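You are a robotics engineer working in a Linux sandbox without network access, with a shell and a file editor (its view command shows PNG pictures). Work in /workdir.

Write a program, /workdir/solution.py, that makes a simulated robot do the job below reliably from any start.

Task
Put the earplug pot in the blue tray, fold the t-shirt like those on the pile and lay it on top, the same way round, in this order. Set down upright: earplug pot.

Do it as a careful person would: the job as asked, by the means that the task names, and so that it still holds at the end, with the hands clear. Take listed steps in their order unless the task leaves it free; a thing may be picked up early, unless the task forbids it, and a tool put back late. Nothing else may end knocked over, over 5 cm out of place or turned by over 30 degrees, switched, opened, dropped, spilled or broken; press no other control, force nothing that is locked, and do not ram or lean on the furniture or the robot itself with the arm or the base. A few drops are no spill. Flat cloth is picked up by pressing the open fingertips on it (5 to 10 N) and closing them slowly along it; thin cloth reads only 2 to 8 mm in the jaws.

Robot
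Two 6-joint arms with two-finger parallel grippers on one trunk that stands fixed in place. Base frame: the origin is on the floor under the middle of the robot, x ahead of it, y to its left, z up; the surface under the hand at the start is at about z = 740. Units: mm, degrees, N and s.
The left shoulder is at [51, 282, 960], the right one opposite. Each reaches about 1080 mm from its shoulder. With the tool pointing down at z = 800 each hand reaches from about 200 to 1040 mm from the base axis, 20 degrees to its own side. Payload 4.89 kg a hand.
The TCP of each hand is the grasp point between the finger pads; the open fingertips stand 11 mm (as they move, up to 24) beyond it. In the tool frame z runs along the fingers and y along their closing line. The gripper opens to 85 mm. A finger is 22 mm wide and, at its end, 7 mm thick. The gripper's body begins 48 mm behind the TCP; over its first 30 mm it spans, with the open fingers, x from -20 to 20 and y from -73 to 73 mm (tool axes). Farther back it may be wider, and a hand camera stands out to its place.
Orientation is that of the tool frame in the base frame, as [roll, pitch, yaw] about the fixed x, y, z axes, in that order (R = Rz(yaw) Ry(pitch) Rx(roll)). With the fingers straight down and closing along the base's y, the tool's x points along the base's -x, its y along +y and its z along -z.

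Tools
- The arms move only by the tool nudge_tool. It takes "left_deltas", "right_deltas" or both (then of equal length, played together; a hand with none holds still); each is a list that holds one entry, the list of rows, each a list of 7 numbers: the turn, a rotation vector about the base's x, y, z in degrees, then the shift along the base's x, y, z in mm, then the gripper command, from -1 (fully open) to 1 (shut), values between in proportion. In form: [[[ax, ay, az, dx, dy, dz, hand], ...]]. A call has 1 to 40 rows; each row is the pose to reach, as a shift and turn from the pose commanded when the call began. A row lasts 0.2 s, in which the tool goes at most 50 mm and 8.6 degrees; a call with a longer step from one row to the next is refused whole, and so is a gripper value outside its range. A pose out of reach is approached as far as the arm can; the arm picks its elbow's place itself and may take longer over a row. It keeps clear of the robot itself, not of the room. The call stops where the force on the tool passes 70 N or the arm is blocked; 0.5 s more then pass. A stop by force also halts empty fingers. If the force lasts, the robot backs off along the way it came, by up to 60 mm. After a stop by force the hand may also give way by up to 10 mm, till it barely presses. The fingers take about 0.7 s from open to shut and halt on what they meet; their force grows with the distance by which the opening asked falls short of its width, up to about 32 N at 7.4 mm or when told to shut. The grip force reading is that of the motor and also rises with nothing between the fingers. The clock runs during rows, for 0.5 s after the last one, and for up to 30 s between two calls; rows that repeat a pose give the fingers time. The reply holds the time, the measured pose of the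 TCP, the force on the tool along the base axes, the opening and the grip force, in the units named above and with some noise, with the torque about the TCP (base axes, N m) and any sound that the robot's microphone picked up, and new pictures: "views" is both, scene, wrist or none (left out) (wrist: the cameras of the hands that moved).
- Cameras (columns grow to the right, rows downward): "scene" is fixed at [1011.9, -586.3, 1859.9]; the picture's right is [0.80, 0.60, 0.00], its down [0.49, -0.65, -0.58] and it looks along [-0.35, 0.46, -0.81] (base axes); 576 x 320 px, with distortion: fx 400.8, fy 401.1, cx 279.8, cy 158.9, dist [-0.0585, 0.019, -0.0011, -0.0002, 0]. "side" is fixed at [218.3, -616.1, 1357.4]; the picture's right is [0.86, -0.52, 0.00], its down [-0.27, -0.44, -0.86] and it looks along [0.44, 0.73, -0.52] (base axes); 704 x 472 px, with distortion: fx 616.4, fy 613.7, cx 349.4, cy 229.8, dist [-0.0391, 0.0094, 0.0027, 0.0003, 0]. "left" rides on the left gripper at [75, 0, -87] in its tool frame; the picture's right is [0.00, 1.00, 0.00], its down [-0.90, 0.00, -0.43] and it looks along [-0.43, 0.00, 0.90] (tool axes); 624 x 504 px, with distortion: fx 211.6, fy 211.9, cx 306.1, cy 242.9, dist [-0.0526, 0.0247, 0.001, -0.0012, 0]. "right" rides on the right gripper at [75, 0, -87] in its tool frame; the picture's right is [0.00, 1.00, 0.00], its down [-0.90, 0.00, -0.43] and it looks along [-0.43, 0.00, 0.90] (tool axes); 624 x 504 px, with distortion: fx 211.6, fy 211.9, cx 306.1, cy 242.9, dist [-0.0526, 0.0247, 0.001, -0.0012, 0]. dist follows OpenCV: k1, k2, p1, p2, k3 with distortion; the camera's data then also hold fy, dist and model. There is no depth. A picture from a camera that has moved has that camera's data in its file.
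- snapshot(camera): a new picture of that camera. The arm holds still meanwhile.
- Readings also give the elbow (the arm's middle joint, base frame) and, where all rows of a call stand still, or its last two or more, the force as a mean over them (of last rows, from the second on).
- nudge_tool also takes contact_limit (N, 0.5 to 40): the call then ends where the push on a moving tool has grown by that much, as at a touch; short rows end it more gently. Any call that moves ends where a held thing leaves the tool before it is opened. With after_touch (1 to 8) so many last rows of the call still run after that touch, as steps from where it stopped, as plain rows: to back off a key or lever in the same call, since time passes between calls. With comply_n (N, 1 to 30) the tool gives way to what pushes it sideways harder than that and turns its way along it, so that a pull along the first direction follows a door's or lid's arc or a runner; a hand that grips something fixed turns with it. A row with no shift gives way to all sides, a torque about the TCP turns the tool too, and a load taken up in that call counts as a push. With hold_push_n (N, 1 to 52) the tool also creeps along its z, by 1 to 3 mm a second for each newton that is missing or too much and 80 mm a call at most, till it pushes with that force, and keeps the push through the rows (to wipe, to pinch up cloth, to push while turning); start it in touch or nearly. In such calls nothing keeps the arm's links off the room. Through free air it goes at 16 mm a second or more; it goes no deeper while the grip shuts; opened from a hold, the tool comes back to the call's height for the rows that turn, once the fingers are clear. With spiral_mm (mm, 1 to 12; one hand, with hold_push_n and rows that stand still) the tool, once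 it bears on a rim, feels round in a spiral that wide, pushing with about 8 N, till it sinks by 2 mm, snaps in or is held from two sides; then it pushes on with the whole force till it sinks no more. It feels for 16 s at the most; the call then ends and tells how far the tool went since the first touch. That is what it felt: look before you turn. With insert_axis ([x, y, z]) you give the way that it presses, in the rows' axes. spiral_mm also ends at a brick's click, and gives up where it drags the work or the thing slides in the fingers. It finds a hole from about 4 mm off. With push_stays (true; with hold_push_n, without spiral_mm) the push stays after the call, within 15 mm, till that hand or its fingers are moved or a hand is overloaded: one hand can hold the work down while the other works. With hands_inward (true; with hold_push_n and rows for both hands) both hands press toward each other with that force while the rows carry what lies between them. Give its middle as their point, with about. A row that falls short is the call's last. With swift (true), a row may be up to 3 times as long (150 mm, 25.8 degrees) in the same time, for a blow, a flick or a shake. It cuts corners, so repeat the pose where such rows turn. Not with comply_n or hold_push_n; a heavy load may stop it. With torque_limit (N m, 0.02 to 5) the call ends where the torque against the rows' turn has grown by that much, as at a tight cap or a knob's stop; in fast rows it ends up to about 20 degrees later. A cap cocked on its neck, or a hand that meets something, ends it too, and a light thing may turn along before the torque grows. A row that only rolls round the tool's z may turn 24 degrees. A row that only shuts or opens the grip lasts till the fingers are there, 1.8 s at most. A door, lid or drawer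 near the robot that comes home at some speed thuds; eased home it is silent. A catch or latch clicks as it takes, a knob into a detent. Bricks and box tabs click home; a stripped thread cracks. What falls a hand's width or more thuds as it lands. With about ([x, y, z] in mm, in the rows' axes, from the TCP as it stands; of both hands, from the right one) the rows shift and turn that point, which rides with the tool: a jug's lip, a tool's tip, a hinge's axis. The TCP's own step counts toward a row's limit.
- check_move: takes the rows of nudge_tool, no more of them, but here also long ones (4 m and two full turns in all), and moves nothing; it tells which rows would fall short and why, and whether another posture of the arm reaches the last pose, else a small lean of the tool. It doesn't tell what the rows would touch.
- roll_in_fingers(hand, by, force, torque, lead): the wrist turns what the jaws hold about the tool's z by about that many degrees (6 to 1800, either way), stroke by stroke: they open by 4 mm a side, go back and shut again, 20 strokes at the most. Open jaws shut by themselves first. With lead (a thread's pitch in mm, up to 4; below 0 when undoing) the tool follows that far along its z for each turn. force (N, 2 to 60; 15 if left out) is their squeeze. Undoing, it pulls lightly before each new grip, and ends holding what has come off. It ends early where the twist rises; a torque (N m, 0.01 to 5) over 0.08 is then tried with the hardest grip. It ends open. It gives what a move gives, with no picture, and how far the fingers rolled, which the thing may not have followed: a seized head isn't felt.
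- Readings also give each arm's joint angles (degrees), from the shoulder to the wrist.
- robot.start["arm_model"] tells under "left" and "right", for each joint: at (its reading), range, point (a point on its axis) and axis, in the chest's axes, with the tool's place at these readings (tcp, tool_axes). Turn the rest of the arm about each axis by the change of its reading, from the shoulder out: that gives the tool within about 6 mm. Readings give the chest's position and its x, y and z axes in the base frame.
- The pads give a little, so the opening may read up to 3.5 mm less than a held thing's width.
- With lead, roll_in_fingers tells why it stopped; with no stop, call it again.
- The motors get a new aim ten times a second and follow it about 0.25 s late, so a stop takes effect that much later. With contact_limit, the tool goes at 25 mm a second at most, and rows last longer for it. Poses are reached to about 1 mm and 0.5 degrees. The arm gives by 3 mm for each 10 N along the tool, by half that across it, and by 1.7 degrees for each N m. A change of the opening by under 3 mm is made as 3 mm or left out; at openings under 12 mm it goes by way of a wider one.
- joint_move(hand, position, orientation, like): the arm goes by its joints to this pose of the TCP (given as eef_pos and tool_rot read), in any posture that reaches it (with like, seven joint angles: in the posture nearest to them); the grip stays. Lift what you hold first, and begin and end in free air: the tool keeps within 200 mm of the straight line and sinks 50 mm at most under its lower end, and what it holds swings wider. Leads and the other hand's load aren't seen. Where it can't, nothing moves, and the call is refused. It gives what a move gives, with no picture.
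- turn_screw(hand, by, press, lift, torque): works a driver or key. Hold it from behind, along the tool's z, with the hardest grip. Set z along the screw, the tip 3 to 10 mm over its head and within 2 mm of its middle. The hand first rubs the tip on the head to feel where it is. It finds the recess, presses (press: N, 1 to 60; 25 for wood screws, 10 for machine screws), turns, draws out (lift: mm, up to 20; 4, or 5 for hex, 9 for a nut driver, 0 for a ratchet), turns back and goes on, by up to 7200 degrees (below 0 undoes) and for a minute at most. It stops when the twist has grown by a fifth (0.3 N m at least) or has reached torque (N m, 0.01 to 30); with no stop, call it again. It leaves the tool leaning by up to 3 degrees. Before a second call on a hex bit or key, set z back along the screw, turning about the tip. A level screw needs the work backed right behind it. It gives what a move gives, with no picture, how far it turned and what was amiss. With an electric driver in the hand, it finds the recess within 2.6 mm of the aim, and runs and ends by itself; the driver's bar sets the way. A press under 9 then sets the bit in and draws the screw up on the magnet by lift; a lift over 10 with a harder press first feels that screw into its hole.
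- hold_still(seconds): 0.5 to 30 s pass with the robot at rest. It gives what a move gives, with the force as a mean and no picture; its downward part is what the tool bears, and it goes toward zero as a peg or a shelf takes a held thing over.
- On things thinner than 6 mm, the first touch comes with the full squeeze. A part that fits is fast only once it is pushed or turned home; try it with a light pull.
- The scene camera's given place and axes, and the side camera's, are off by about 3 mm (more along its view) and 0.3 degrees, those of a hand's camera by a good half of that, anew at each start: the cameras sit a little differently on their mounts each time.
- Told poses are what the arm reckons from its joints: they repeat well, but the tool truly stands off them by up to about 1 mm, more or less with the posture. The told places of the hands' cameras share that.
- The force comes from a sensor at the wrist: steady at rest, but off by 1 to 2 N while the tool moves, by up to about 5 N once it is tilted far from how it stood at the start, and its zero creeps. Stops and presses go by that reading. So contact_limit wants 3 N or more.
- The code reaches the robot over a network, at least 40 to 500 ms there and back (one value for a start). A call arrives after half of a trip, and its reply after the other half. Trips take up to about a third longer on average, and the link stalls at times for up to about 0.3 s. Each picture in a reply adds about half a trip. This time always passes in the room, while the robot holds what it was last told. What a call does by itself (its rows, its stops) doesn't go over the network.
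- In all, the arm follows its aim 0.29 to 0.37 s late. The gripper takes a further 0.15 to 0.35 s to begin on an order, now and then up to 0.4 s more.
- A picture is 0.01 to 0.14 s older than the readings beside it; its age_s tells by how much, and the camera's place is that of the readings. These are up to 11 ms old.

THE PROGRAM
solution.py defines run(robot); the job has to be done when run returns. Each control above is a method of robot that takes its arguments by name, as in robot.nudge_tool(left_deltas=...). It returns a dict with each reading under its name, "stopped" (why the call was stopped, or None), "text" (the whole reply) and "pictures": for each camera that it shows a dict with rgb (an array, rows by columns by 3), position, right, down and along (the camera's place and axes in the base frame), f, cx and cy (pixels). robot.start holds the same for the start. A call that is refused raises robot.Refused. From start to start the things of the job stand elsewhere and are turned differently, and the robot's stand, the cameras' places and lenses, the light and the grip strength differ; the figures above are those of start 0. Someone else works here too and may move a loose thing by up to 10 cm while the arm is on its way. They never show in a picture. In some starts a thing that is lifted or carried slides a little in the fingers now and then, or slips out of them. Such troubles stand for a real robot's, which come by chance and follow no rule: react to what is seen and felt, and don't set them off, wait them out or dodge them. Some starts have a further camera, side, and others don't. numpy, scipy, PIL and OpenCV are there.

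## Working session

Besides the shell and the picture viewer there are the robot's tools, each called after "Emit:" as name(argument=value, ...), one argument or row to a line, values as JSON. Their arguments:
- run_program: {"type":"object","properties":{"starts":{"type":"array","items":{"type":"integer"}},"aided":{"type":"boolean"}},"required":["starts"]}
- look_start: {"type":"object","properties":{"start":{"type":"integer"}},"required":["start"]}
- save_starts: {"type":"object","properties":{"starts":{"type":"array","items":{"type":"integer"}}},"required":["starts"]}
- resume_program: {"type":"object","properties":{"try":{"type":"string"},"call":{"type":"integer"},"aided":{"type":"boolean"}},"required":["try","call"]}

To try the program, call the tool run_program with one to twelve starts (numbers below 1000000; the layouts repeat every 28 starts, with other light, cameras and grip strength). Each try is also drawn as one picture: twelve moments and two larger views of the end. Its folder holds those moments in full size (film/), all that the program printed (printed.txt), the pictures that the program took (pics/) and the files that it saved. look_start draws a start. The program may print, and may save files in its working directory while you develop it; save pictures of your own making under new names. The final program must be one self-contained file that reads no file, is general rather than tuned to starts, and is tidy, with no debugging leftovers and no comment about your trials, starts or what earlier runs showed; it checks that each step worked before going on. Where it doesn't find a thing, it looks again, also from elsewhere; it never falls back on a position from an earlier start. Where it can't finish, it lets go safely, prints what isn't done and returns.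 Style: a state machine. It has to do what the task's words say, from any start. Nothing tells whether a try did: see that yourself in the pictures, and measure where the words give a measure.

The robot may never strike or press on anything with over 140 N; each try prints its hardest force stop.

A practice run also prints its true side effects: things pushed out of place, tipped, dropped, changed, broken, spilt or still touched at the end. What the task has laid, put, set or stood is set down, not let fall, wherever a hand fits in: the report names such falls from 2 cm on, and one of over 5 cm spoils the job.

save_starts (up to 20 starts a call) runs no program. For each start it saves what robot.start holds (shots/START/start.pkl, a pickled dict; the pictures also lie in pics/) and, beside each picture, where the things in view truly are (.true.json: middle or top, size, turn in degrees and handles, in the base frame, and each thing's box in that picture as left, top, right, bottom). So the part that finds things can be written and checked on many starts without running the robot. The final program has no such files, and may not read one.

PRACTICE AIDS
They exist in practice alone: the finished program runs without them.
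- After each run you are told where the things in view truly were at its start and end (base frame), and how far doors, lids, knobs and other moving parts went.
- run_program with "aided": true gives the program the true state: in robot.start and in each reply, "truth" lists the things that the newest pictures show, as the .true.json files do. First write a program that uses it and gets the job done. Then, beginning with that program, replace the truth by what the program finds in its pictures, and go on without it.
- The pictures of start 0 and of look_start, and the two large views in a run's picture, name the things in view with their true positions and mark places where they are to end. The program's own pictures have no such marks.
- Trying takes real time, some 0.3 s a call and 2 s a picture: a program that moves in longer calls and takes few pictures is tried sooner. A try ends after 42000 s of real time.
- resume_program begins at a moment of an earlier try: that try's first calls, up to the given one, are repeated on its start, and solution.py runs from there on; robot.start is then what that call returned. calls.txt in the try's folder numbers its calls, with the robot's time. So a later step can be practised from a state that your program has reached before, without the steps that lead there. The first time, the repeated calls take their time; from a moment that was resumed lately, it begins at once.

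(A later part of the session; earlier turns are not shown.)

```bash
cd /workdir/dev/f; cat c_job.py
```

```text
# The job

class Unfinished(Exception):
    """The job can't go on."""


class Job:
    """The state machine: each state is a method that does one step, checks it and gives the next state."""

    def __init__(self, robot):
        self.arms = Arms(robot)
        self.done = dict.fromkeys((POT, FOLD, LAY), False)
        self.scene = self.eye = self.spread = self.outline = self.bench_from = None
        self.pile = self.pile_size = self.pile_top = None
        self.pot = self.tray = self.pot_goal = None
        self.shirt = self.pull_to = self.lines = self.pack = self.pack_size = None
        self.pot_lean, self.side, self.trail = 0, -1, {}

    @property
    def pile_edge(self):
        return square(self.pile, *np.add(self.pile_size, 16))

    def room(self, points):
        """How far the points keep from pile and tray."""
        return min(gap(points, self.pile_edge), gap(points, square(self.tray, TRAY_WIDTH, TRAY_WIDTH)))

    # Looking round

    def look(self, xy, height):
        """Takes pictures with the left hand over xy and the right one over the pile."""
        goals = {"left": eye_over("left", xy, height), "right": eye_over("right", self.pile.origin - [30, 0], 420)}
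        self.arms.travel(goals, views="both")
        self.scene = self.arms.picture("scene")

    def search(self):
        """Gives the pictures at hand, then those from one lookout after another."""
        yield self.arms.pictures()
        for places in LOOKOUTS:
            self.arms.travel({hand: eye_over(hand, xy, 450) for hand, xy in zip(HANDS, places)}, views="both")
            yield self.arms.pictures()

    def measure_pile(self):
        """Takes the pile's place and size from the right hand's picture; tells whether it shows a pile."""
        pic = self.arms.picture("right")
        outline = nearest_outline(pic, self.pile_top - 14, self.pile.origin)
        if outline is None or fill(outline) < 0.85 or not 30e3 < area(outline) < 80e3:
            return False
        frame = collar_first(pic, box_of(outline, self.pile.yaw)[0], self.pile_top - 4)
        if frame is not None:
            self.pile, *self.pile_size = box_of(outline, frame.yaw)
        return frame is not None

    def survey(self):
        """Finds the open shirt and the pile, and the pile's height from two sides."""
        for pics in self.search():
            for place, self.spread in find_piles(pics)[:2]:
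                self.eye = np.array([self.spread[:, 0].max() - 310, centroid(self.spread)[1]])
                self.arms.travel({"right": eye_over("right", place - [30, 160], 420)}, views="wrist")
                aside = self.arms.picture("right")
                outline = nearest_outline(aside, TABLE_Z + 45, place)
                self.pile = Frame(centroid(outline) if outline is not None and area(outline) < PILE_AREA else place, 0)
                self.look(self.eye, 520)
                level = print_level([aside, self.arms.picture("right")], self.pile)
                if level:
                    self.pile_top = level + 4
                    if self.measure_pile():
                        return self.seek_pot
        raise Unfinished("the open t-shirt or the pile can't be found")

    # The pot

    def in_tray(self, xy):
        return np.abs(self.tray.local(xy)).max() < TRAY_WIDTH / 2 - 14

    def pot_is_placed(self):
        return self.pot.stands and self.in_tray(self.pot.xy)

    def holds_pot(self):
        return abs(self.arms.width("right") - POT_WIDTH) < 3.5

    def carrying_height(self, xy):
        """How high the pot's underside has to be on its way to xy."""
        passes_pile = gap(np.linspace(self.pot.xy, xy, 12), self.pile_edge) < 35
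        return 12 + (self.pile_top if passes_pile else TABLE_Z + TRAY_HEIGHT)

    def standing_grip(self, xy, foot, width):
        """The right hand at a standing pot: leaning if its reach asks that, else turned to where there is room."""
        def merit(yaw):
            fingers = Frame(xy, yaw).world([(0, -60), (0, -40), (0, 40), (0, 60)])
            return min(self.room(fingers), 25) - 0.1 * abs(yaw)

        if self.pot_lean:
            radial = bearing(xy - SHOULDER_AXIS["right"])
            turn = attitude(radial, self.pot_lean * heading(radial))
        else:
            turn = attitude(0 if self.in_tray(xy) else max(np.arange(-90, 91, 10.0), key=merit))
        return Way(xy, foot + 35, turn, width).along(18)

    def free_place(self):
        """Where and how the pot has to lie for the hand to have the reach and the room to stand it up."""
        def cost(pot):
            hand = Frame(pot.xy, pot.lying).world([(u, 0) for u in (-220, -110, 0, 120)])
            far = max(stretch("right", aslant(pot, lean)) for lean in (30, -60))
            off_cloth = max(gap(xy, self.spread) for xy in hand[:3])
            return max(0, far - 770) + max(0, 90 - self.room(hand)) + 0.3 * off_cloth

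        spots = level_grid(Frame(centroid(self.spread) - [60, 160], 0), 80, 120, 40)[0]
        return min((Pot(xy, bearing(SHOULDER_AXIS["right"] - xy) + aside) for xy in spots for aside in (0, 25, 50, 65)),
                   key=cost)

    def pot_ways(self):
        """Where the right hand grips the pot from above; for a lying one also where it lays it at the free place."""
        pot = self.pot
        if pot.stands:
            for self.pot_lean in (0, 15, 25, 35):
                ways = (self.standing_grip(xy, TABLE_Z, 0) for xy in (pot.xy, self.tray.origin))
                if all(stretch("right", way) < FARTHEST - 5 for way in ways):
                    break
            return self.standing_grip(pot.xy, TABLE_Z, 66), None
        place = self.free_place()
        turn = np.clip(wrap(place.lying - pot.lying), -120, 120)
        xy, yaw, floor = pot.xy, closing_yaw(pot.lying + 90, 40 - turn / 2), TABLE_Z
        if self.in_tray(xy):
            fingers = self.tray.local(square(Frame(xy, yaw), 22, 66))
            beyond = fingers - np.clip(fingers, 10 - TRAY_WIDTH / 2, TRAY_WIDTH / 2 - 10)
            xy, floor = xy - (beyond.max(0) + beyond.min(0)) @ self.tray.axes, floor + TRAY_FLOOR
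        grip = reaching("right", xy, floor + 8, yaw, width=52)
        return grip, grip.but(xy=place.xy, z=TABLE_Z + 9, turn=Rotation.from_euler("z", turn, degrees=True) * grip.turn)

    def seek_pot(self):
        """Finds pot and tray; that step is done once the pot stands in the tray."""
        self.pot = self.tray = None
        for pics in self.search():
            self.pot, self.tray = self.pot or find_pot(pics), self.tray or find_tray(pics)
            if self.pot and self.tray:
                self.done[POT] = self.pot_is_placed()
                if not self.done[POT]:
                    return self.aim_at_pot
                return self.view_shirt if self.shirt is None else None
        raise Unfinished("the earplug pot or the blue tray can't be found")

    def aim_at_pot(self):
        """Comes down to the pot in two steps, looking after each whether it is still there."""
        arms = self.arms
        for near in (False, True):
            way = self.pot_ways()[0]
            if near:
                arms.move({"right": [way.along(-50)]}, speed=100, views="wrist")
            else:
                arms.travel({"left": eye_over("left", LOOKOUTS[0][0], 450), "right": way.along(-70)}, views="both")
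            expected, self.pot = self.pot, find_pot(arms.pictures())
            if self.pot is None or self.pot_is_placed():
                return self.seek_pot
            if distance(self.pot.xy, expected.xy) > (5 if near else 15) or self.pot.stands != expected.stands:
                return self.aim_at_pot
        return self.grip_pot

    def grip_pot(self):
        """Grips the pot; one that lies at the free place is gripped aslant, to be stood up."""
        way, self.pot_goal = self.pot_ways()
        if not self.pot.stands:
            place = self.free_place()
            if distance(self.pot.xy, place.xy) < 50 and abs(wrap(place.lying - self.pot.lying)) < 25:
                way, self.pot_goal = aslant(self.pot, 30), aslant(place, -60)
                self.arms.travel({"right": way.along(-50)})
        if self.arms.move({"right": [way]}, speed=25, contact_limit=6):
            self.arms.move({"right": [way.but(width=POT_GRIP)] * 3}, grip_speed=60)
            if self.holds_pot():
                return self.carry_pot if self.pot.stands else self.right_pot
        return self.leave_pot

    def right_pot(self):
        """Takes the lying pot to the free place, or turns it upright there."""
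        self.pot_goal = self.pot_goal.but(width=POT_GRIP)
        lift = (0, 0, self.carrying_height(self.pot_goal.tip[:2]) - TABLE_Z)
        self.arms.move({"right": [self.arms.now("right").but(shift=lift), self.pot_goal.but(shift=lift)]}, speed=150)
        return self.set_pot if self.holds_pot() else self.leave_pot

    def carry_pot(self):
        """Brings the pot over the tray, looking whether that is still there."""
        arms, foot = self.arms, self.carrying_height(self.tray.origin)
        path = [arms.now("right").but(shift=(0, 0, foot - TABLE_Z))]
        for _ in range(5):
            path.append(self.standing_grip(self.tray.origin, foot, POT_GRIP))
            if not (arms.move({"right": path}, speed=150, views="both") and self.holds_pot()):
                break
            path, seen = [], find_tray(arms.pictures())
            if seen:
                moved, self.tray = distance(seen.origin, self.tray.origin), seen
                if moved < 10:
                    break
        self.pot_goal = self.standing_grip(self.tray.origin, TABLE_Z + TRAY_FLOOR, POT_GRIP)
        return self.set_pot if self.holds_pot() else self.leave_pot

    def set_pot(self):
        """Lowers the pot till it is felt to rest."""
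        self.arms.move({"right": [self.pot_goal.but(shift=(0, 0, TRAY_HEIGHT + 4))]}, speed=100)
        self.arms.move({"right": [self.pot_goal.but(shift=(0, 0, -12))]}, speed=25, contact_limit=4)
        return self.leave_pot

    def leave_pot(self):
        """Opens and rises; the pictures from there show how the pot was left."""
        now = self.arms.now("right")
        opened = now.but(width=max(now.width, POT_WIDTH + 13))
        self.arms.move({"right": [opened] * 4 + [opened.but(shift=(0, 0, 75))]}, speed=120, grip_speed=50, views="both")
        return self.seek_pot

    # Handling cloth

    def holds_cloth(self, hands):
        return all(0.9 < self.arms.width(hand) < 25 for hand in hands)

    def pinch(self, grips, opening, top):
        """Pinches edges of the cloth, unless it has moved since the last look; tells whether the hands hold it.

        grips gives for each hand the inner pad's place, the bearing out of the cloth, the yaw and the lean.
        The inner pad stays where it is pressed on, and the outer one sweeps the edge up to it.
        """
        arms, paths = self.arms, {}
        for hand, (xy, outward, yaw, lean) in grips.items():
            way = reaching(hand, xy + heading(outward) * opening / 2, TABLE_Z, yaw, lean, opening).but(z=top + 3)
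            paths[hand] = [way.but(z=TABLE_Z + 95), way]
        if arms.move(paths, views="scene") and shifted(self.scene, arms.picture("scene")) < 0.03:
            for hand, (_, outward, _, _) in grips.items():
                way = arms.now(hand)
                paths[hand] = [way] * 4 + [way.but(shift=[*heading(outward) * (2 - opening / 2), 0], width=0)] * 2
            arms.move(paths, grip_speed=24, hold_push_n=6)
            self.trail = {hand: [arms.now(hand).but(z=top + 8)] for hand in grips}
            if self.holds_cloth(grips):
                return True
        self.release(grips, opening)
        return False

    def carry(self, paths, final=False, **options):
        """Moves the pinched cloth, leaving out waypoints that a hand falls short of; tells whether it got there.

        If the cloth slips or a hand is held up, takes it back the way it came and lets go.
        A final move, one that ends with letting go, counts as made once most of it is.
        """
        arms, first, total = self.arms, 0, max(map(len, paths.values()))
        while first < total:
            arms.move({hand: path[first:] for hand, path in paths.items()}, **options)
            away = [[distance(way.tip, arms.now(hand).tip) for way in path] for hand, path in paths.items()]
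            passed = int(np.sum(away, axis=0).argmin())
            if arms.reply["stopped"] or not self.holds_cloth(paths):
                if final and passed > 0.7 * total:
                    break
                arms.move({hand: (self.trail[hand] + path[:passed])[::-1] for hand, path in paths.items()}, speed=150)
                self.release(paths, 36)
                return False
            first = max(first, passed) + 2
        for hand, path in paths.items():
            self.trail[hand] += path
        return True

    def release(self, hands, width, away=(0, 0)):
        """Opens and backs out, then shuts to feel whether cloth clings to a finger; if so, lays it down again."""
        down = {hand: self.arms.now(hand) for hand in hands}
        for more in (0, 8, 20):
            paths = {}
            for hand, way in down.items():
                opened = way.but(width=width + more)
                aside = within_reach(hand, opened.but(shift=[*away, 4]))
                out = within_reach(hand, aside.along(-50))
                paths[hand] = [way] * (more > 0) + [opened, opened, aside, out] + [out.but(width=0)] * 3
            self.arms.move(paths, speed=110, grip_speed=70)
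            down = {hand: way.but(width=0) for hand, way in down.items() if self.holds_cloth([hand])}
            if not down:
                break

    def see_cloth(self, xy, height, z):
        """Takes the shirt's outline near xy from the left hand's camera; from other places too, till it shows whole."""
        seen = []
        for shift, rise in (((0, 0), 0), ((70, 0), 40), ((0, 90), 40), ((-60, -60), 60)):
            self.look(np.add(xy, shift), height + rise)
            pic = self.arms.picture("left")
            outlines = [o for o in cloth_outlines(pic, z) if area(o) > 25e3 and gap(centroid(o), self.pile_edge) > 40]
            if outlines:
                outline = min(outlines, key=lambda o: distance(centroid(o), xy))
                seen.append((cut_off(pic, outline, z), outline))
                if seen[-1][0] < 0.015:
                    break
        if not seen:
            raise Unfinished("the t-shirt can't be found")
        self.outline = min(seen, key=lambda sight: sight[0])[1]

    def see_pack(self):
        """Measures the folded shirt on the bench; its frame points to the ragged end, that of the collar."""
        self.see_cloth(self.pack.origin - [20, 0], 400, TABLE_Z + 9)
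        frame, length, width = box_of(self.outline, self.pack.yaw)
        ragged = [raggedness(self.outline, frame.moved((0, 0), 90 * k), min(length, width)) for k in range(4)]
        quarters = np.argmax(np.add(ragged, (1.5, 0, 0, 0))) if length < 300 else 0
        self.pack, *self.pack_size = box_of(self.outline, frame.yaw + 90 * quarters)

    # Folding

    def within_reach_of_both(self):
        """Where to pull the shirt to, by its right side, so that the hands reach its left side and its hem."""
        shirt = self.shirt
        flank = shirt.shape[shirt.shape[:, 1] < -shirt.half_width + 8][::6] + [0, 22]

        def placed(pull, turn):
            return shirt.frame.moved((20, -shirt.half_width - pull), turn).moved((-20, shirt.half_width))

        def cost(choice):
            (pull, turn), frame = choice, placed(*choice)
            corner = stretch("right", Way(frame.world((20, shirt.half_width - 9)), TABLE_Z, attitude()))
            hem = stretch("left", Way(frame.world((9, 82)), TABLE_Z, attitude()))
            room = min(self.room(frame.world(flank)), frame.world((0, shirt.half_width))[0] - self.bench_from + 20)
            return pull + 6 * turn + 8 * max(0, corner - 770) + 3 * max(0, 195 - hem) + 10 * max(0, 30 - room)

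        choices = [(pull, turn) for pull in range(0, 181, 10) for turn in range(0, 15, 2) if 5.9 * turn < pull + 0.1]
        return placed(*min(choices, key=cost))

    def side_grips(self):
        """Where the hands take what still lies open of this side, in the shirt's frame, with the way out of it."""
        shirt, side, grips = self.shirt, self.side, {}
        uv = shirt.frame.local(self.outline)
        upper, lower = shirt.cuff(side)
        edges = {"left": (upper + 0.35 * (lower - upper), bearing(upper - lower) + 90 * side, uv[:, 0] > 280),
                 "right": (np.array([20, side * shirt.half_width]), 90 * side, uv[:, 0] < 130)}
        for hand, (edge, outward, zone) in edges.items():
            if abs(gap(edge, uv)) > 14:
                edge, outward = uv[zone][(side * uv[zone, 1]).argmax()], 90 * side
            if side * edge[1] > self.pile_size[1] / 2 + 30:
                grips[hand] = edge - heading(outward) * EDGE_INSET, outward
        return grips

    def view_shirt(self):
        """Measures the open shirt and plans its folds."""
        self.see_cloth(self.eye, 520, TABLE_Z + 2.5)
        self.shirt = FlatShirt(self.outline)
        if self.shirt.asymmetry > 12:
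            raise Unfinished("the t-shirt doesn't lie open and flat")
        self.bench_from = bench_edge(self.arms.picture("left"), self.shirt.frame)
        self.side, self.pull_to = -1, self.within_reach_of_both()
        edge = self.pile_size[1] / 2 - HANG_SLACK
        self.lines = {"right": edge + HEM_LINE, "left": edge + SLEEVE_LINE}
        return self.fold_side

    def fold_side(self):
        """Folds one side over the back, by cuff and hem corner; the first also pulls the shirt within reach."""
        frame, target, side, grips = self.shirt.frame, self.pull_to, self.side, self.side_grips()
        yaws = {hand: closing_yaw(outward, 0) for hand, (_, outward) in grips.items()}
        if not self.pinch({hand: (frame.world(uv), frame.yaw + outward, frame.yaw + yaws[hand], (0, 0))
                           for hand, (uv, outward) in grips.items()}, 34, TABLE_Z + 2):
            return self.view_shirt if target else self.check_side
        if target and distance(target.origin, frame.origin) > 3:
            paths = {}
            for hand, (uv, _) in grips.items():
                xy = target.world(uv + [0, side * (8 if hand == "right" else 2)])
                paths[hand] = [self.arms.now(hand).but(z=TABLE_Z + 9),
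                               reaching(hand, xy, TABLE_Z + 9, target.yaw + yaws[hand])]
            if not self.carry(paths, speed=100):
                return self.view_shirt
            frame = self.shirt.frame = target
            self.trail = {hand: path[-1:] for hand, path in paths.items()}
        self.pull_to, paths = None, {hand: [] for hand in grips}
        for hand, (uv, _) in grips.items():
            flap = max(side * uv[1] - self.lines[hand], 20)
            land = 13 if hand == "right" else 15 if side < 0 else 23
            for outside, done in swing(14):
                xy = frame.world((uv[0], side * (self.lines[hand] + flap * outside + 6 * done)))
                z = TABLE_Z + 5 + land * done + (0.95 * flap - 4) * (1 - abs(outside) ** 1.5)
                lean = frame.axes[1] * side * 30 * done
                paths[hand].append(reaching(hand, xy, z, frame.yaw + yaws[hand] * outside, lean))
        if self.carry(paths, final=True):
            self.release(grips, 26)
        return self.check_side

    def check_side(self):
        """Looks whether the side is folded in; how the first came out corrects the lines of the second."""
        shirt = self.shirt
        self.see_cloth(shirt.frame.world((190, 0)), 520, TABLE_Z + 4)
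        shirt.follow(self.outline, shirt.shape[:, 1] > -60 if self.side < 0 else np.abs(shirt.shape[:, 1]) < 85)
        if self.side_grips():
            return self.fold_side
        if self.side > 0:
            return self.fold_half
        u, v = shirt.frame.local(self.outline).T
        for hand, at in (("right", 45), ("left", 360)):
            edge = -np.median(v[(v < -60) & (np.abs(u - at) < 25)])
            self.lines[hand] += np.clip(0.7 * (self.pile_size[1] / 2 - HANG_SLACK - edge), -7, 7)
        self.side = 1
        return self.fold_side

    def fold_half(self):
        """Lays the hem on the shoulders, first pulling the strip nearer if they are out of reach."""
        strip, length, width = box_of(self.outline, self.shirt.frame.yaw)
        u, v = strip.local(self.outline).T
        grips = {hand: np.array([np.median(u[(u < 0) & (np.abs(v - across) < 12)]) + EDGE_INSET, across])
                 for hand, across in zip(HANDS, (width / 2 - EDGE_INSET, EDGE_INSET - width / 2))}
        yaws, tilt = {"left": strip.yaw - 90, "right": strip.yaw + 90}, strip.axes[0] * 5
        land = u.max() - HEM_SHORT - EDGE_INSET
        self.pack = strip.moved((u.max() - length / 4, 0))
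        if not self.pinch({hand: (strip.world(uv), strip.yaw + 180, yaws[hand], tilt) for hand, uv in grips.items()},
                          36, TABLE_Z + 4):
            return self.check_half

        def landing(pull):
            return Way(strip.world((land - pull, grips["right"][1])), TABLE_Z + 30, attitude(90, (0, 18)))

        pull = next((pull for pull in range(0, 250, 5) if stretch("right", landing(pull)) < FARTHEST - 10), 250)
        if pull:
            paths = {hand: [self.arms.now(hand).but(z=TABLE_Z + 12),
                            reaching(hand, strip.world(uv - [pull + 6, 0]), TABLE_Z + 16, yaws[hand], tilt)]
                     for hand, uv in grips.items()}
            if not self.carry(paths, speed=110):
                return self.check_half
            strip, self.pack = strip.moved((-pull, 0)), self.pack.moved((-pull, 0))
        paths = {hand: [] for hand in HANDS}
        for hand, uv in grips.items():
            flap, aside = (land - uv[0]) / 2, strip.axes[1] * (14 if hand == "right" else 0)
            for outside, done in swing(20):
                xy = strip.world(uv + [flap * (1 - outside), 0])
                z = TABLE_Z + 12 + 16 * done + 0.88 * flap * (1 - abs(outside) ** 1.4)
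                paths[hand].append(reaching(hand, xy, z, yaws[hand], tilt * (1 - 3 * done) + aside * done))
        if self.carry(paths, final=True):
            self.release(grips, 28)
        return self.check_half

    def check_half(self):
        """Looks whether the shirt is now square and of the pile's size."""
        self.see_pack()
        if self.pack_size[0] > 0.8 * self.shirt.length:
            return self.fold_half
        misfit = np.abs(np.subtract(self.pack_size, self.pile_size) - (8, 0)).max()
        self.done[FOLD] = misfit < NEAT and fill(self.outline) > 0.8
        return self.turn_round

    # Laying the shirt on the pile

    @staticmethod
    def lay_grips(frame, u, spread):
        """The hands' places, in a folded shirt's frame, on a line across it."""
        places = sorted((np.array([u, v]) for v in (spread, -spread)), key=lambda uv: -frame.world(uv)[1])
        return dict(zip(HANDS, places))

    def turn_round(self):
        """Turns the shirt under the open fingertips, so that it will tip over onto the pile the right way round."""
        arms, pack, yaw = self.arms, self.pack, self.pile.yaw + 180

        def far(frame):
            xy = frame.world(self.lay_grips(frame, -125, LAY_SPREAD)["right"])
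            return stretch("right", Way(xy, TABLE_Z, attitude(90, (-7, 12))))

        def cost(xy):
            room = min(self.room(xy), xy[0] - self.bench_from + 30)
            return distance(xy, pack.origin) + 10 * max(0, 185 - room) + 8 * max(0, far(Frame(xy, yaw)) - 775)

        if abs(wrap(yaw - pack.yaw)) < 25 and far(pack) < FARTHEST + 48:
            return self.lift_pack
        place = min(level_grid(Frame(pack.origin - [100, 0], 0), 150, 100, 10)[0], key=cost)
        turn = 1.04 * ((yaw - pack.yaw + 90) % 360 - 90)
        first = -130 * np.clip(turn / 150, 0, 1)
        start = Way(pack.origin, TABLE_Z + 9, attitude(first), OPEN)
        midway = arms.now("left").towards(start, 0.5).but(z=TABLE_Z + 190)
        if arms.move({"left": [midway, start.but(z=TABLE_Z + 70), start]}):
            now = arms.now("left")
            path = [now.but(xy=now.tip[:2] + (place - pack.origin) * min(1, 2 * t), turn=attitude(first + turn * t))
                    for t in np.linspace(0, 1, 27)]
            arms.move({"left": [now] * 4 + path}, spin=42, hold_push_n=7)
            self.pack = Frame(place, pack.yaw + turn)
        self.see_pack()
        return self.turn_round

    def lift_pack(self):
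        """Looks whether the pile is still in its place, then takes the shirt by its fold and lifts it till it hangs.

        The hands take it square to the line from the fold's middle to the collar, so that it hangs straight.
        """
        self.measure_pile()
        u, v = self.pack.local(self.outline).T
        fold = np.mean([np.median(u[(u < 0) & (np.abs(v - at) < 10)]) for at in (LAY_SPREAD, -LAY_SPREAD)])
        skew = bearing((self.pack_size[0], collar_offset(self.outline, self.pack)))
        pack = self.pack.moved((fold, 0), np.clip(skew, -4, 4))
        leans = {"left": pack.axes[0] * 7, "right": pack.axes[0] * 7 + [0, 12]}
        grips, paths = {}, {}
        for hand, uv in self.lay_grips(pack, FOLD_INSET, LAY_SPREAD).items():
            yaw = closing_yaw(pack.yaw, -90 if hand == "left" else 90)
            grips[hand] = pack.world(uv), pack.yaw + 180, yaw, leans[hand]
            paths[hand] = [reaching(hand, pack.world(uv + [ahead, 0]), TABLE_Z + rise, yaw, leans[hand])
                           for ahead, rise in ((0, 35), (50, 120), (110, self.hang + 20))]
        if self.pinch(grips, FOLD_INSET + 12, TABLE_Z + 9) and self.carry(paths, speed=150):
            return self.lay_pack
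        self.see_pack()
        return self.turn_round

    @property
    def hang(self):
        """How far the lifted shirt hangs below the fingertips."""
        return self.pack_size[0] - FOLD_INSET + 8

    def lay_pack(self):
        """Brings the hanging shirt past the pile's collar edge and draws it back over the pile, face up."""
        pile, grips = self.pile, self.lay_grips(self.pile, 0, LAY_SPREAD + LAY_STRETCH)
        high, low = self.hang + 28, self.hang - 15

        def over(hand, u, height, lean=0.0):
            yaw = closing_yaw(pile.yaw, -90 if hand == "left" else 90)
            return reaching(hand, pile.world(grips[hand] + [u, 0]), self.pile_top + height, yaw, pile.axes[0] * lean)

        first, last = self.pile_size[0] / 2 + 20, LAY_END - self.pack_size[0] / 2
        while first > 0 and not all(in_reach(hand, over(hand, first, high)) for hand in HANDS):
            first -= 4
        to_pile, down = {}, {}
        for hand in HANDS:
            up, there = self.arms.now(hand).but(z=self.pile_top + high), over(hand, first, high)
            eased = (1 - np.cos(np.linspace(0, np.pi, 17))) / 2
            to_pile[hand] = [within_reach(hand, up.towards(there, share)) for share in eased] + [there]
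            down[hand] = [over(hand, first + (last - first) * t, 24 + (low - 24) * (1 - t ** 1.35), 25 * t)
                          for t in np.linspace(0, 1, 15)]
        if self.carry(to_pile) and self.carry(down, final=True, speed=120):
            self.release(HANDS, 40, -pile.axes[0] * 25)
            return self.check_pile
        self.see_pack()
        return self.turn_round

    def check_pile(self):
        """Looks whether the shirt lies on the pile face up, the same way round and within its edges."""
        pile, top = self.pile, self.pile_top
        self.look(self.eye, 480)
        pic = self.arms.picture("right")
        facing, printed = collar_first(pic, pile, top + 18), print_frame(pic, pile, top + 18)
        if facing is None or abs(wrap(facing.yaw - pile.yaw)) > 45:
            raise Unfinished("the t-shirt doesn't lie on the pile face up and the same way round")
        beyond = np.abs(pile.local(nearest_outline(pic, top + 12, pile.origin))).max(0) - np.add(self.pile_size, 8) / 2
        self.done[LAY] = beyond.max() < NEAT and distance(printed.origin, pile.origin) < NEAT + 10
        return self.seek_pot

    def let_go(self):
        """Sets down what the hands still hold, and lifts them clear."""
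        arms = self.arms
        laden = [hand for hand in HANDS if arms.grip(hand) > 3 and 0.9 < arms.width(hand) < 40]
        if laden:
            arms.move({hand: [arms.now(hand).but(z=TABLE_Z + 8)] for hand in laden}, speed=25, contact_limit=4)
        opened = {hand: arms.now(hand).but(width=max(arms.width(hand), 50)) for hand in HANDS}
        arms.move({hand: [way, way, way.over(TABLE_Z + 200)] for hand, way in opened.items()})


def run(robot):
    job = Job(robot)
    state, visits = job.survey, Counter()
    try:
        while state:
            name = state.__name__
            visits[name] += 1
            if visits[name] > (16 if name.endswith("pot") else 6):
                raise Unfinished(f"the step {name} keeps failing")
            state = state()
    except Exception as why:
        print("Stopped:", why)
        with suppress(robot.Refused):
            job.let_go()
    undone = [step for step, done in job.done.items() if not done]
    print("Not done: " + "; ".join(undone) + "." if undone else "Done.")
```

```bash
cd /workdir; ls; ls -d runs/* 2>/dev/null | tail -5; ls dev; grep -n "def tip_over" -A45 dev/job_b.py
```

```text
dev
pics
runs
shots
solution.py
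start0
runs/018_start88
runs/018_start90
runs/018_start92
runs/018_start94
runs/018_start95
all.py
build.sh
crop.py
dbg.py
e1.py
e2.py
e3.py
ed.py
ev.py
f
fake.py
fin.py
geo.py
hs.py
job.py
job_0.py
job_a.py
job_a_v1.py
job_b.py
job_b_v1.py
job_old.py
job_p.py
job_r.py
job_r1.py
lib0.py
log.txt
m1.png
m2.png
mkvar.py
mont.py
mot.py
nk.py
o.png
o2.png
obl.py
oc.py
pk.py
r1.txt
r2.txt
reach.py
sim.py
sim2.py
sk.py
solution_016.py
sv.py
t_all.py
t_col.py
t_pall.py
t_pd.py
t_pf.py
t_pile.py
t_pot.py
t_pv.py
t_px.py
t_tall.py
t_tr.py
top.py
var.py
vis.py
vis2.py
vis2_old.py
vis3.py
wp.py
340:    def tip_over(self):
341-        """dev: lays the pot down on purpose"""
342-        arms = self.arms
343-        mode, yaw = self.var["tip"]
344-        state = self.seek_pot
345-        while state != self.grip_pot:
346-            state = state()
347-        if self.grip_pot() != self.carry_pot:
348-            return self.seek_pot
349-        xy = self.tray.origin if mode == "tray" else self.pot.xy
350-        high = 105 if mode == "tray" else 75
351-        now = arms.now("right")
352-        radial = bearing(xy - SHOULDER_AXIS["right"])
353-        way = reaching("right", xy, TABLE_Z + high - 25, radial + yaw, heading(radial + yaw) * -50 if abs(yaw) > 50 else heading(radial + yaw + 90) * 50, POT_GRIP)
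354-        arms.move({"right": [now.but(z=TABLE_Z + 90), way]}, tag="tip")
355-        arms.move({"right": [way.but(width=60)] * 4 + [way.but(width=60).along(-80)]}, tag="drop", views="both")
356-        return self.seek_pot
357-
358-    def let_go(self):
359-        """Sets down what the hands still hold, and lifts them clear."""
360-        arms = self.arms
361-        laden = [hand for hand in HANDS if arms.grip(hand) > 8 and arms.width(hand) > 0.9]
362-        if laden:
363-            arms.move({hand: [arms.now(hand).but(z=TABLE_Z + 8)] for hand in laden}, speed=25, contact_limit=4)
364-        opened = {hand: arms.now(hand).but(width=max(arms.width(hand), 50)) for hand in HANDS}
365-        arms.move({hand: [way, way, way.over(TABLE_Z + 200)] for hand, way in opened.items()})
366-
367-
368-def run(robot):
369-    job = Job(robot)
370-    state, visits = job.survey, Counter()
371-    try:
372-        while state:
373-            visits[state.__name__] += 1
374-            log("==", state.__name__)
375-            if visits[state.__name__] > (16 if state.__name__.endswith("pot") else 6):
376-                raise Unfinished(f"the step {state.__name__} keeps failing")
377-            state = state()
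378-            if "tip" in job.var and not visits["tip_over"]:
379-                state = job.tip_over
380-    except Exception as why:
381-        import traceback; log(traceback.format_exc())
382-        print("Stopped:", why)
383-        with suppress(robot.Refused):
384-            job.let_go()
385-    undone = [step for step, done in job.done.items() if not done]
```

```bash
cd /workdir; cat dev/fin.py; cat dev/ev.py
```

```text
# usage: fin.py out.png RUN k k ... : top view after the first lay, with the pile's true outline (blue) and 25 mm limit (yellow)
import sys,glob,os,json
from geo import *
import vis,ev
def checks(run,k):
    out=[]; P=ev.pile_of(k)
    for f in sorted(glob.glob(f'/workdir/runs/{run}_start{k}/pics/*_left.png')):
        if os.path.exists(f.replace('left','right')):
            z=json.load(open(f.replace('.png','.json')))['position'][2]
            if abs(z-1220)<8: out.append(f.replace('left','right'))
    return out
def view(run,k,z=815,n=0):
    P=ev.pile_of(k)
    p=loadpic(checks(run,k)[n]); g=np.arange(-165,165,1.0); U,V=np.meshgrid(-g,-g,indexing='ij')
    xy=P.world(np.stack([U,V],-1)); uv=np.nan_to_num(project(p,np.dstack([xy,np.full(U.shape,z)])),nan=-10).astype(np.float32)
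    im=cv2.remap(p['rgb'],uv[...,0],uv[...,1],cv2.INTER_CUBIC)
    cv2.rectangle(im,(165-107,165-122),(165+107,165+122),(0,0,255),1); cv2.rectangle(im,(165-132,165-147),(165+132,165+147),(255,255,0),1)
    cv2.putText(im,f'{run} {k}',(4,12),0,.45,(255,255,255),1); return im
if __name__=='__main__':
    save(sys.argv[1],tile([view(sys.argv[2],int(k)) for k in sys.argv[3:]],4))
# usage: ev.py RUN k k ... : final true corners of the laid shirt in the frame of the pile's top shirt
import sys,json,re,numpy as np,glob
from vis import Frame
def pile_of(k):
    d=json.load(open(f'/workdir/shots/{k%28}/pics/000_scene.true.json'))
    d=d if isinstance(d,list) else d['things']
    t=max((t for t in d if t['name']=='folded t-shirt'),key=lambda t:t['centre'][2])
    return Frame(t['centre'],t['yaw']+90)
def arr(s,key):
    m=re.search(key+r': (\[\[.*?\]\]|\[.*?\]|\d+)',s); return np.array(eval(m.group(1)))
if __name__=='__main__':
  for k in map(int,sys.argv[2:]):
    P=pile_of(k)
    for l in open(f'/workdir/runs/{sys.argv[1]}_start{k}/log.txt'):
        if l.startswith('pile'): a=eval(re.search(r'\[.*?\]',l).group(0)); print(k,'pile seen',P.local(a).round(0),l.split(']')[1].strip(),'true yaw',P.yaw) if '-v' in sys.argv else None; seen=P.local(a).round(0)
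        if l.startswith('final') and 'cor' in l:
            c=arr(l,'cor'); uv=P.local(c); o=np.argsort(np.arctan2(uv[:,1],uv[:,0]))
            print(k,'seen',seen,'cen',P.local(arr(l,'cen')).round(0),'neck',P.local(arr(l,'nec')).round(0),'top',arr(l,'top'),'cor',np.c_[uv,c[:,2]][o].round().astype(int).tolist(),'hem',P.local(arr(l,'own')[:2]).round().astype(int).tolist())
```

```bash
cd /workdir/runs; for k in 84 85 86 87 88 61 90 63 92 94 95 33; do echo "--$k"; grep FAIL 018_start$k/log.txt | cut -c1-200; done; ls 018_start95 018_start95/pics | head -80; cat 018_start95/printed.txt
```

```text
--84
  t=22.9 (64) set_pot: r [747,-207,762] d[0,0,13] s609 F[0.0,0.1,1.0] w33.1 g17.5 FAIL stopped in row 11 (right hand): the force on the tool changed by as much as was asked; the
  t=106.9 (2614) turn_round: l [648,160,735] d[1,0,-14] s532 F[1.1,-0.2,6.8] w86.7 g2.8 FAIL 
  t=108.5 (2734) see_cloth/look: l [650,160,849] d[-52,0,-180] s670 F[-0.1,0.4,-0.6] w85.1 g0.2 | r [543,-256,1048] d[0,0,-1] s528 F[-0.1,-0.4,0.1] w85.1 g0.1 FAIL stopped in row 4 (left hand): the he
--85
  t=20.4 (60) set_pot: r [697,-207,761] d[0,0,12] s560 F[-0.2,-0.2,1.5] w33.1 g21.5 FAIL stopped in row 11 (right hand): the force on the tool changed by as much as was asked; the
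--86
  t=20.0 (59) set_pot: r [770,-323,761] d[0,1,12] s606 F[-0.7,0.3,1.2] w33.1 g16.8 FAIL stopped in row 11 (right hand): the force on the tool changed by as much as was asked; the
--87
  t=24.0 (69) set_pot: r [860,-169,760] d[0,0,11] s730 F[-0.3,0.5,1.3] w33.2 g19.2 FAIL stopped in row 11 (right hand): the force on the tool changed by as much as was asked; the
  t=108.2 (2642) turn_round: l [663,134,735] d[1,0,-14] s555 F[-0.6,0.9,7.3] w86.4 g2.3 FAIL 
  t=109.6 (2754) see_cloth/look: l [662,135,837] d[-55,0,-192] s691 F[-0.8,0.9,-0.1] w85.3 g0.2 | r [561,-282,1049] d[-1,0,0] s537 F[-0.2,0.6,-0.3] w84.8 g0.0 FAIL stopped in row 4 (left hand): the he
--88
  t=21.7 (61) set_pot: r [817,-237,761] d[0,0,12] s670 F[-0.3,0.3,1.1] w32.7 g26.0 FAIL stopped in row 11 (right hand): the force on the tool changed by as much as was asked; the
--61
  t=23.8 (68) set_pot: r [753,-306,761] d[1,0,12] s592 F[0.0,0.2,2.0] w33.3 g20.5 FAIL stopped in row 11 (right hand): the force on the tool changed by as much as was asked; the
  t=107.6 (2644) turn_round: l [668,137,735] d[0,0,-14] s559 F[0.2,-0.4,7.2] w86.7 g2.7 FAIL 
  t=109.0 (2750) see_cloth/look: l [669,138,837] d[-54,1,-192] s695 F[-0.2,-0.1,-0.5] w85.3 g0.1 | r [563,-310,1049] d[0,0,0] s533 F[0.5,-0.4,0.5] w84.7 g0.1 FAIL stopped in row 4 (left hand): the hel
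--90
  t=24.8 (72) set_pot: r [768,-310,761] d[0,0,12] s606 F[-0.2,0.1,1.0] w33.1 g27.0 FAIL stopped in row 11 (right hand): the force on the tool changed by as much as was asked; the
  t=110.9 (3149) turn_round: l [662,134,735] d[0,0,-14] s555 F[0.0,0.2,7.4] w86.4 g2.2 FAIL 
--63
  t=21.6 (63) set_pot: r [800,-373,760] d[0,0,11] s632 F[-0.4,-0.4,1.5] w33.2 g19.3 FAIL stopped in row 11 (right hand): the force on the tool changed by as much as was asked; the
  t=99.9 (2663) turn_round: l [704,86,735] d[0,-1,-15] s615 F[-0.3,-0.4,7.1] w86.8 g1.5 FAIL 
--92
  t=22.8 (69) set_pot: r [921,-102,761] d[0,0,11] s742 F[-0.4,0.0,-0.2] w33.2 g24.9 FAIL stopped in row 11 (right hand): the force on the tool changed by as much as was asked; the
  t=106.8 (3113) see_cloth/look: l [685,177,838] d[-54,1,-191] s695 F[-0.2,0.3,-0.8] w85.0 g0.1 | r [691,-174,1049] d[-1,1,0] s666 F[0.3,-0.3,0.0] w85.0 g0.1 FAIL stopped in row 4 (left hand): the hel
--94
  t=22.0 (66) set_pot: r [920,-152,762] d[1,0,12] s724 F[-0.1,-0.1,0.6] w33.1 g16.0 FAIL stopped in row 10 (right hand): the force on the tool changed by as much as was asked; the
--95
  t=26.8 (76) set_pot: r [817,-205,761] d[-1,0,12] s678 F[0.5,-0.9,2.1] w33.1 g18.5 FAIL stopped in row 11 (right hand): the force on the tool changed by as much as was asked; the
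--33
  t=16.6 (47) carry_pot: r [756,-304,803] d[0,-1,-1] s603 F[0.2,0.6,0.4] w26.8 g0.0 FAIL stopped in row 9 (right hand): the held thing left the tool; the commanded pose is now the
018_start95:
calls.txt
film
film.png
log.txt
pics
printed.txt
solution.py

018_start95/pics:
000_left.json
000_left.png
000_right.json
000_right.png
000_scene.json
000_scene.png
000_side.json
000_side.png
001_right.json
001_right.png
002_left.json
002_left.png
002_right.json
002_right.png
002_scene.json
002_scene.png
003_left.json
003_left.png
003_right.json
003_right.png
003_scene.json
003_scene.png
004_right.json
004_right.png
008_right.json
008_right.png
008_scene.json
008_scene.png
011_right.json
011_right.png
011_scene.json
011_scene.png
012_left.json
012_left.png
012_right.json
012_right.png
012_scene.json
012_scene.png
013_scene.json
013_scene.png
020_left.json
020_left.png
020_right.json
020_right.png
020_scene.json
020_scene.png
021_scene.json
021_scene.png
026_left.json
026_left.png
026_right.json
026_right.png
026_scene.json
026_scene.png
027_scene.json
027_scene.png
034_left.json
034_left.png
034_right.json
034_right.png
034_scene.json
034_scene.png
039_left.json
039_left.png
039_right.json
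039_right.png
039_scene.json
039_scene.png
040_scene.json
040_scene.png
Done.
```

```bash
cd /workdir/runs; cut -c1-260 018_start95/log.txt
```

```text
variant {}
== survey
  t=2.4 (7) survey: r [600,-321,1049] d[0,0,0] s560 F[0.4,0.1,0.1] w85.3 g0.1  
      true earplug pot (652, 11, 766, 0)
      true folded t-shirt (558, -166, 792, 0)
      true blue tray (820, -202, 757, 0)
  t=4.9 (15) survey/look: l [705,272,1148] d[0,0,-1] s713 F[-0.6,0.2,0.6] w85.3 g0.1 | r [602,-168,1049] d[0,1,0] s599 F[0.5,-1.2,0.4] w85.3 g0.0  
pile [556.1, -170.8] 1.29 (233.6, 206.1) 800.0 True
== seek_pot
found [649.9, 6.9] None [822.7, -204.8] 10.0
== aim_at_pot
  t=9.0 (26) aim_at_pot: l [675,521,1080] d[0,1,1] s638 F[-0.1,-0.2,0.1] w85.3 g0.1 | r [650,6,827] d[0,0,0] s630 F[0.0,-1.1,1.0] w65.5 g0.0  
  t=12.9 (35) aim_at_pot: r [650,11,807] d[0,0,0] s628 F[0.2,-1.1,0.4] w65.5 g0.1  
pot ([650.3, 8.6], None) lean 0
== grip_pot
  t=16.4 (42) grip_pot: r [651,9,757] d[1,0,0] s620 F[0.4,-0.9,0.6] w65.5 g0.1  
  t=18.6 (48) grip_pot: r [650,9,757] d[-1,1,0] s620 F[0.2,-0.7,0.7] w33.1 g18.4  
      true earplug pot (650, 9, 766, 0)
== carry_pot
  t=22.2 (62) carry_pot: r [823,-205,829] d[0,0,0] s694 F[0.4,-1.0,0.4] w33.1 g18.0  
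      true earplug pot (822, -205, 838, 0)
== set_pot
  t=23.9 (67) set_pot: r [817,-205,800] d[0,0,0] s684 F[0.4,-0.9,0.4] w33.1 g18.3  
      true earplug pot (817, -205, 809, 0)
  t=26.8 (76) set_pot: r [817,-205,761] d[-1,0,12] s678 F[0.5,-0.9,2.1] w33.1 g18.5 FAIL stopped in row 11 (right hand): the force on the tool changed by as much as was asked; the
      true earplug pot (817, -206, 770, 0)
== leave_pot
  t=30.4 (88) leave_pot: r [817,-205,836] d[0,0,0] s691 F[0.1,-1.2,0.1] w46.1 g0.0  
== seek_pot
found [816.4, -206.7] None [819.7, -204.3] 10.0
== view_shirt
  t=33.7 (99) see_cloth/look: l [705,271,1149] d[0,-1,0] s713 F[0.2,0.3,0.5] w85.3 g0.1 | r [601,-171,1049] d[0,0,0] s597 F[0.1,-0.5,0.8] w85.3 g0.0  
shirt [439.7, 271.1] 1.85 181.1 496.2 0.85 bench 401.7 pull to [442.3, 191.1] 1.85
== fold_side
  t=37.6 (121) fold_side/pinch: l [795,34,745] d[0,1,0] s722 F[0.6,0.6,0.4] w33.8 g0.1 | r [465,100,745] d[0,0,0] s548 F[0.3,-0.5,0.4] w33.8 g0.0  
  t=41.5 (247) fold_side/pinch: l [803,46,742] d[0,-1,-3] s722 F[-0.4,-0.8,5.6] w3.2 g7.1 | r [466,115,742] d[1,0,-3] s559 F[-0.2,-2.9,6.1] w4.0 g15.2  
  t=43.6 (397) fold_side/carry: l [806,-33,745] d[-1,1,-4] s766 F[0.1,0.5,0.6] w2.9 g6.3 | r [467,29,746] d[-1,0,-3] s494 F[0.6,-0.5,-0.2] w4.0 g15.7  
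  t=47.4 (682) fold_side/carry: l [798,218,761] d[0,0,1] s626 F[1.1,0.2,0.5] w3.2 g6.6 | r [464,149,759] d[0,0,1] s708 F[-0.1,-2.2,0.4] w3.6 g15.1  
  t=52.7 (874) fold_side/release: l [797,243,808] d[0,0,0] s627 F[1.3,0.8,0.0] w0.0 g19.4 | r [463,174,805] d[0,0,-1] s735 F[0.3,-2.5,0.3] w0.0 g17.5  
== check_side
  t=56.1 (888) see_cloth/look: l [707,197,1150] d[0,0,1] s730 F[0.5,0.4,0.2] w85.3 g0.0 | r [600,-171,1049] d[-1,0,0] s597 F[0.6,-0.7,0.1] w85.3 g0.1  
side -1 [438.8, 187.9] 2.1 {-1: (98.5, 101.2, 103.2), 1: (181.3, 181.4, 272.0)} {right: 95.0, left: 102.7} ({cen: [699,231,745], cor: [[921,113,746],[817,479,742],[435,371,742],[446,94,752]], top: 772, own: [[447,160,757],[435,371,742],[817,479,742],[833,234,7
== fold_side
  t=60.6 (919) fold_side/pinch: l [776,451,744] d[1,0,-1] s606 F[-0.7,-0.1,1.0] w34.6 g0.1 | r [453,361,745] d[0,0,0] s765 F[0.2,-0.4,0.1] w33.8 g0.1  
  t=64.3 (1107) fold_side/pinch: l [785,439,742] d[0,0,-2] s615 F[-1.0,1.8,6.1] w3.6 g23.6 | r [453,347,742] d[0,1,-3] s755 F[0.8,0.9,6.1] w4.0 g14.5  
  t=68.1 (1363) fold_side/carry: l [795,176,765] d[0,0,-3] s724 F[-1.3,-0.1,0.2] w3.2 g23.8 | r [457,229,755] d[0,-1,-3] s547 F[1.0,1.8,0.2] w3.6 g24.2  
  t=73.0 (1504) fold_side/release: l [795,151,812] d[-1,0,0] s741 F[-0.9,-0.4,0.0] w0.0 g17.8 | r [458,204,802] d[0,0,0] s528 F[0.4,1.3,-0.2] w0.0 g19.4  
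== check_side
  t=76.3 (1518) see_cloth/look: l [705,195,1149] d[1,0,0] s728 F[0.4,0.5,-0.3] w85.3 g0.1 | r [601,-171,1049] d[0,-1,0] s597 F[-0.2,-0.4,0.0] w85.3 g0.1  
side 1 [434.3, 189.7] 2.7 {-1: (97.4, 101.3, 104.6), 1: (96.8, 93.2, 86.5)} {right: 95.0, left: 102.7} ({cen: [697,198,748], cor: [[919,119,746],[934,274,742],[436,286,752],[445,98,752]], top: 790, own: [[445,163,757],[441,217,757],[829,159,772],[835,234,749]]
== fold_half
  t=80.6 (1543) fold_half/pinch: l [440,262,747] d[0,0,0] s271 F[0.4,0.5,0.4] w36.0 g0.2 | r [449,121,747] d[0,0,0] s541 F[0.8,-1.4,0.4] w36.4 g0.0  
  t=84.3 (1735) fold_half/pinch: l [456,263,743] d[0,1,-3] s286 F[-1.8,-0.4,6.4] w4.7 g6.2 | r [466,123,744] d[1,1,-3] s552 F[-1.3,-0.3,6.7] w4.0 g23.8  
  t=86.2 (1855) fold_half/carry: l [381,261,754] d[-1,0,-2] s218 F[0.2,-0.1,0.8] w4.3 g4.7 | r [392,119,752] d[0,-1,-4] s510 F[0.6,-0.3,0.2] w4.0 g23.6  
  t=91.2 (2231) fold_half/carry: l [815,268,768] d[1,-1,0] s711 F[-0.5,0.5,0.4] w4.0 g4.9 | r [817,128,769] d[0,0,1] s791 F[0.2,1.0,0.7] w4.0 g23.8  
  t=96.0 (2492) fold_half/release: l [824,268,821] d[0,1,-1] s728 F[-0.6,0.6,-0.4] w0.0 g18.3 | r [820,111,820] d[0,0,0] s791 F[0.4,0.9,0.3] w0.0 g19.1  
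== check_half
  t=99.8 (2508) see_cloth/look: l [792,196,1029] d[0,0,0] s735 F[0.7,0.7,-0.2] w85.3 g0.1 | r [600,-171,1049] d[-1,0,0] s597 F[0.4,-0.5,0.2] w85.3 g0.1  
pack [741.2, 187.6] 4.5 (248.9, 198.2) 0.92 ({cen: [733,187,754], cor: [[864,110,745],[873,264,742],[611,272,749],[639,83,755]], top: 782, own: [[839,166,746],[832,232,745],[782,144,753],[778,221,745]], nec: [861,205,742]})
folded True
== turn_round
  t=105.3 (2549) turn_round: l [741,188,749] d[0,1,0] s610 F[-0.6,0.8,0.9] w85.3 g0.0  
  t=112.4 (3139) turn_round: l [661,158,736] d[0,0,-14] s545 F[0.2,0.0,6.7] w86.0 g0.3  
  t=115.6 (3234) see_cloth/look: l [717,158,1027] d[0,1,-2] s682 F[-0.7,0.8,-0.8] w85.3 g0.0 | r [602,-171,1049] d[1,0,0] s597 F[0.1,-0.7,0.4] w85.3 g0.1  
pack [655.1, 158.1] 178.7 (255.1, 192.2) 0.91 ({cen: [668,158,753], cor: [[782,63,749],[770,254,755],[543,246,745],[520,93,742]], top: 782, own: [[563,185,745],[571,130,745],[621,205,750],[620,129,745]], nec: [536,151,742]})
== turn_round
== lift_pack
pile [556.4, -170.1] 1.16 (233.4, 206.2) 800.0 True
  t=119.9 (3266) lift_pack/pinch: l [763,232,751] d[0,-1,-1] s651 F[0.2,0.3,0.3] w50.8 g0.0 | r [765,77,752] d[0,0,0] s752 F[0.7,0.1,0.7] w49.7 g0.1  
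  t=124.2 (3580) lift_pack/pinch: l [741,232,747] d[0,1,-4] s629 F[1.9,-0.4,4.9] w8.3 g18.6 | r [743,78,748] d[0,1,-4] s732 F[2.4,0.1,4.5] w7.6 g20.0  
  t=127.2 (3770) lift_pack/carry: l [626,230,982] d[-2,0,-3] s597 F[0.0,0.0,-0.5] w7.9 g18.6 | r [629,74,982] d[-2,0,-3] s696 F[0.2,0.7,0.8] w7.6 g20.2  
hanging ({cen: [618,157,894], cor: [[633,58,988],[629,252,1002],[586,255,785],[561,62,815]], top: 1009, own: [[603,189,791],[599,114,791],[611,210,843],[629,126,832]], nec: [618,158,756]})
== lay_pack
  t=132.1 (3958) lay_pack/carry: l [692,-86,1053] d[0,0,0] s785 F[0.5,-1.1,-0.6] w7.9 g17.8 | r [695,-248,1053] d[1,0,0] s652 F[0.8,0.6,0.1] w7.2 g20.4  
hanging ({cen: [688,-163,962], cor: [[700,-262,1043],[697,-69,985],[643,-82,891],[638,-267,879]], top: 1077, own: [[677,-126,860],[668,-225,856],[685,-116,903],[700,-192,903]], nec: [697,-158,825]})
  t=137.1 (4128) lay_pack/carry: l [458,-91,824] d[0,0,0] s482 F[0.3,-2.6,1.2] w7.9 g17.1 | r [461,-253,825] d[0,0,1] s223 F[0.5,0.0,-0.4] w7.2 g19.2  
hanging ({cen: [542,-166,816], cor: [[683,-240,809],[649,-45,800],[449,-69,842],[453,-266,844]], top: 846, own: [[635,-127,810],[629,-242,809],[603,-120,815],[606,-192,817]], nec: [679,-155,803]})
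  t=143.0 (4271) lay_pack/release: l [412,-92,873] d[0,0,-1] s472 F[-0.6,-0.2,0.6] w0.0 g18.1 | r [415,-255,874] d[0,0,0] s203 F[0.2,-1.2,-1.7] w0.0 g19.0  
== check_pile
  t=146.8 (4285) check_pile/look: l [706,272,1109] d[0,0,0] s688 F[-0.9,0.5,0.2] w85.3 g0.1 | r [602,-170,1049] d[0,0,0] s598 F[0.3,-1.3,0.1] w85.3 g0.1  
final [[12.1, 7.9], [13.3, 9.0]] [10.8, 5.2] 3.1 True ({cen: [542,-165,815], cor: [[683,-241,808],[658,-52,803],[434,-73,834],[438,-260,832]], top: 842, own: [[635,-127,808],[630,-241,810],[604,-120,814],[607,-192,816]], nec: [679,-155,803]})
full ({name: small t-shirt, centre: (542.0, -165.0, 815.0), corners: ((683.0, -241.0, 808.0), (658.0, -52.0, 803.0), (434.0, -73.0, 834.0), (438.0, -260.0, 832.0)), top_z: 842.0, own_corners: ((635.0, -127.0, 808.0), (630.0, -241.0, 810.0), (604.0, -120.0, 814
== seek_pot
found [815.0, -208.9] None [822.8, -203.7] 10.0
```

```bash
cd /workdir/runs; grep -h "FAIL stopped in row 4" 018_start84/log.txt; sed -n '/== turn_round/,/== lift_pack/p' 018_start84/log.txt | cut -c1-420; cat 018_start84/calls.txt | sed -n '35,50p' | cut -c1-250; cd /workdir/dev; python fin.py o.png 018 84 85 86 87 88 61 90 63 92 94 95 33
```

```text
  t=108.5 (2734) see_cloth/look: l [650,160,849] d[-52,0,-180] s670 F[-0.1,0.4,-0.6] w85.1 g0.2 | r [543,-256,1048] d[0,0,-1] s528 F[-0.1,-0.4,0.1] w85.1 g0.1 FAIL stopped in row 4 (left hand): the held thing left the tool; the commanded pose is now the 
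== turn_round
  t=99.7 (1899) turn_round: l [698,200,749] d[1,0,0] s564 F[0.3,0.3,0.1] w85.1 g0.0  
  t=106.9 (2614) turn_round: l [648,160,735] d[1,0,-14] s532 F[1.1,-0.2,6.8] w86.7 g2.8 FAIL 
  t=108.5 (2734) see_cloth/look: l [650,160,849] d[-52,0,-180] s670 F[-0.1,0.4,-0.6] w85.1 g0.2 | r [543,-256,1048] d[0,0,-1] s528 F[-0.1,-0.4,0.1] w85.1 g0.1 FAIL stopped in row 4 (left hand): the held thing left the tool; the commanded pose is now the 
  t=111.7 (2755) see_cloth/look: l [702,159,1029] d[0,0,0] s670 F[0.4,0.3,-1.1] w85.1 g0.0 | r [543,-257,1049] d[1,0,0] s528 F[0.1,-0.4,-0.1] w85.1 g0.0  
pack [646.6, 158.5] -174.8 (251.2, 197.7) 0.93 ({cen: [658,161,752], cor: [[776,74,759],[761,266,753],[534,243,748],[542,59,750]], top: 778, own: [[550,190,745],[561,118,744],[619,203,752],[620,115,745]], nec: [531,141,742]})
== turn_round
== lift_pack
35 128.5 s nudge_tool
36 133.3 s nudge_tool
37 139.2 s nudge_tool
38 143.1 s nudge_tool
39 143.9 s snapshot
```

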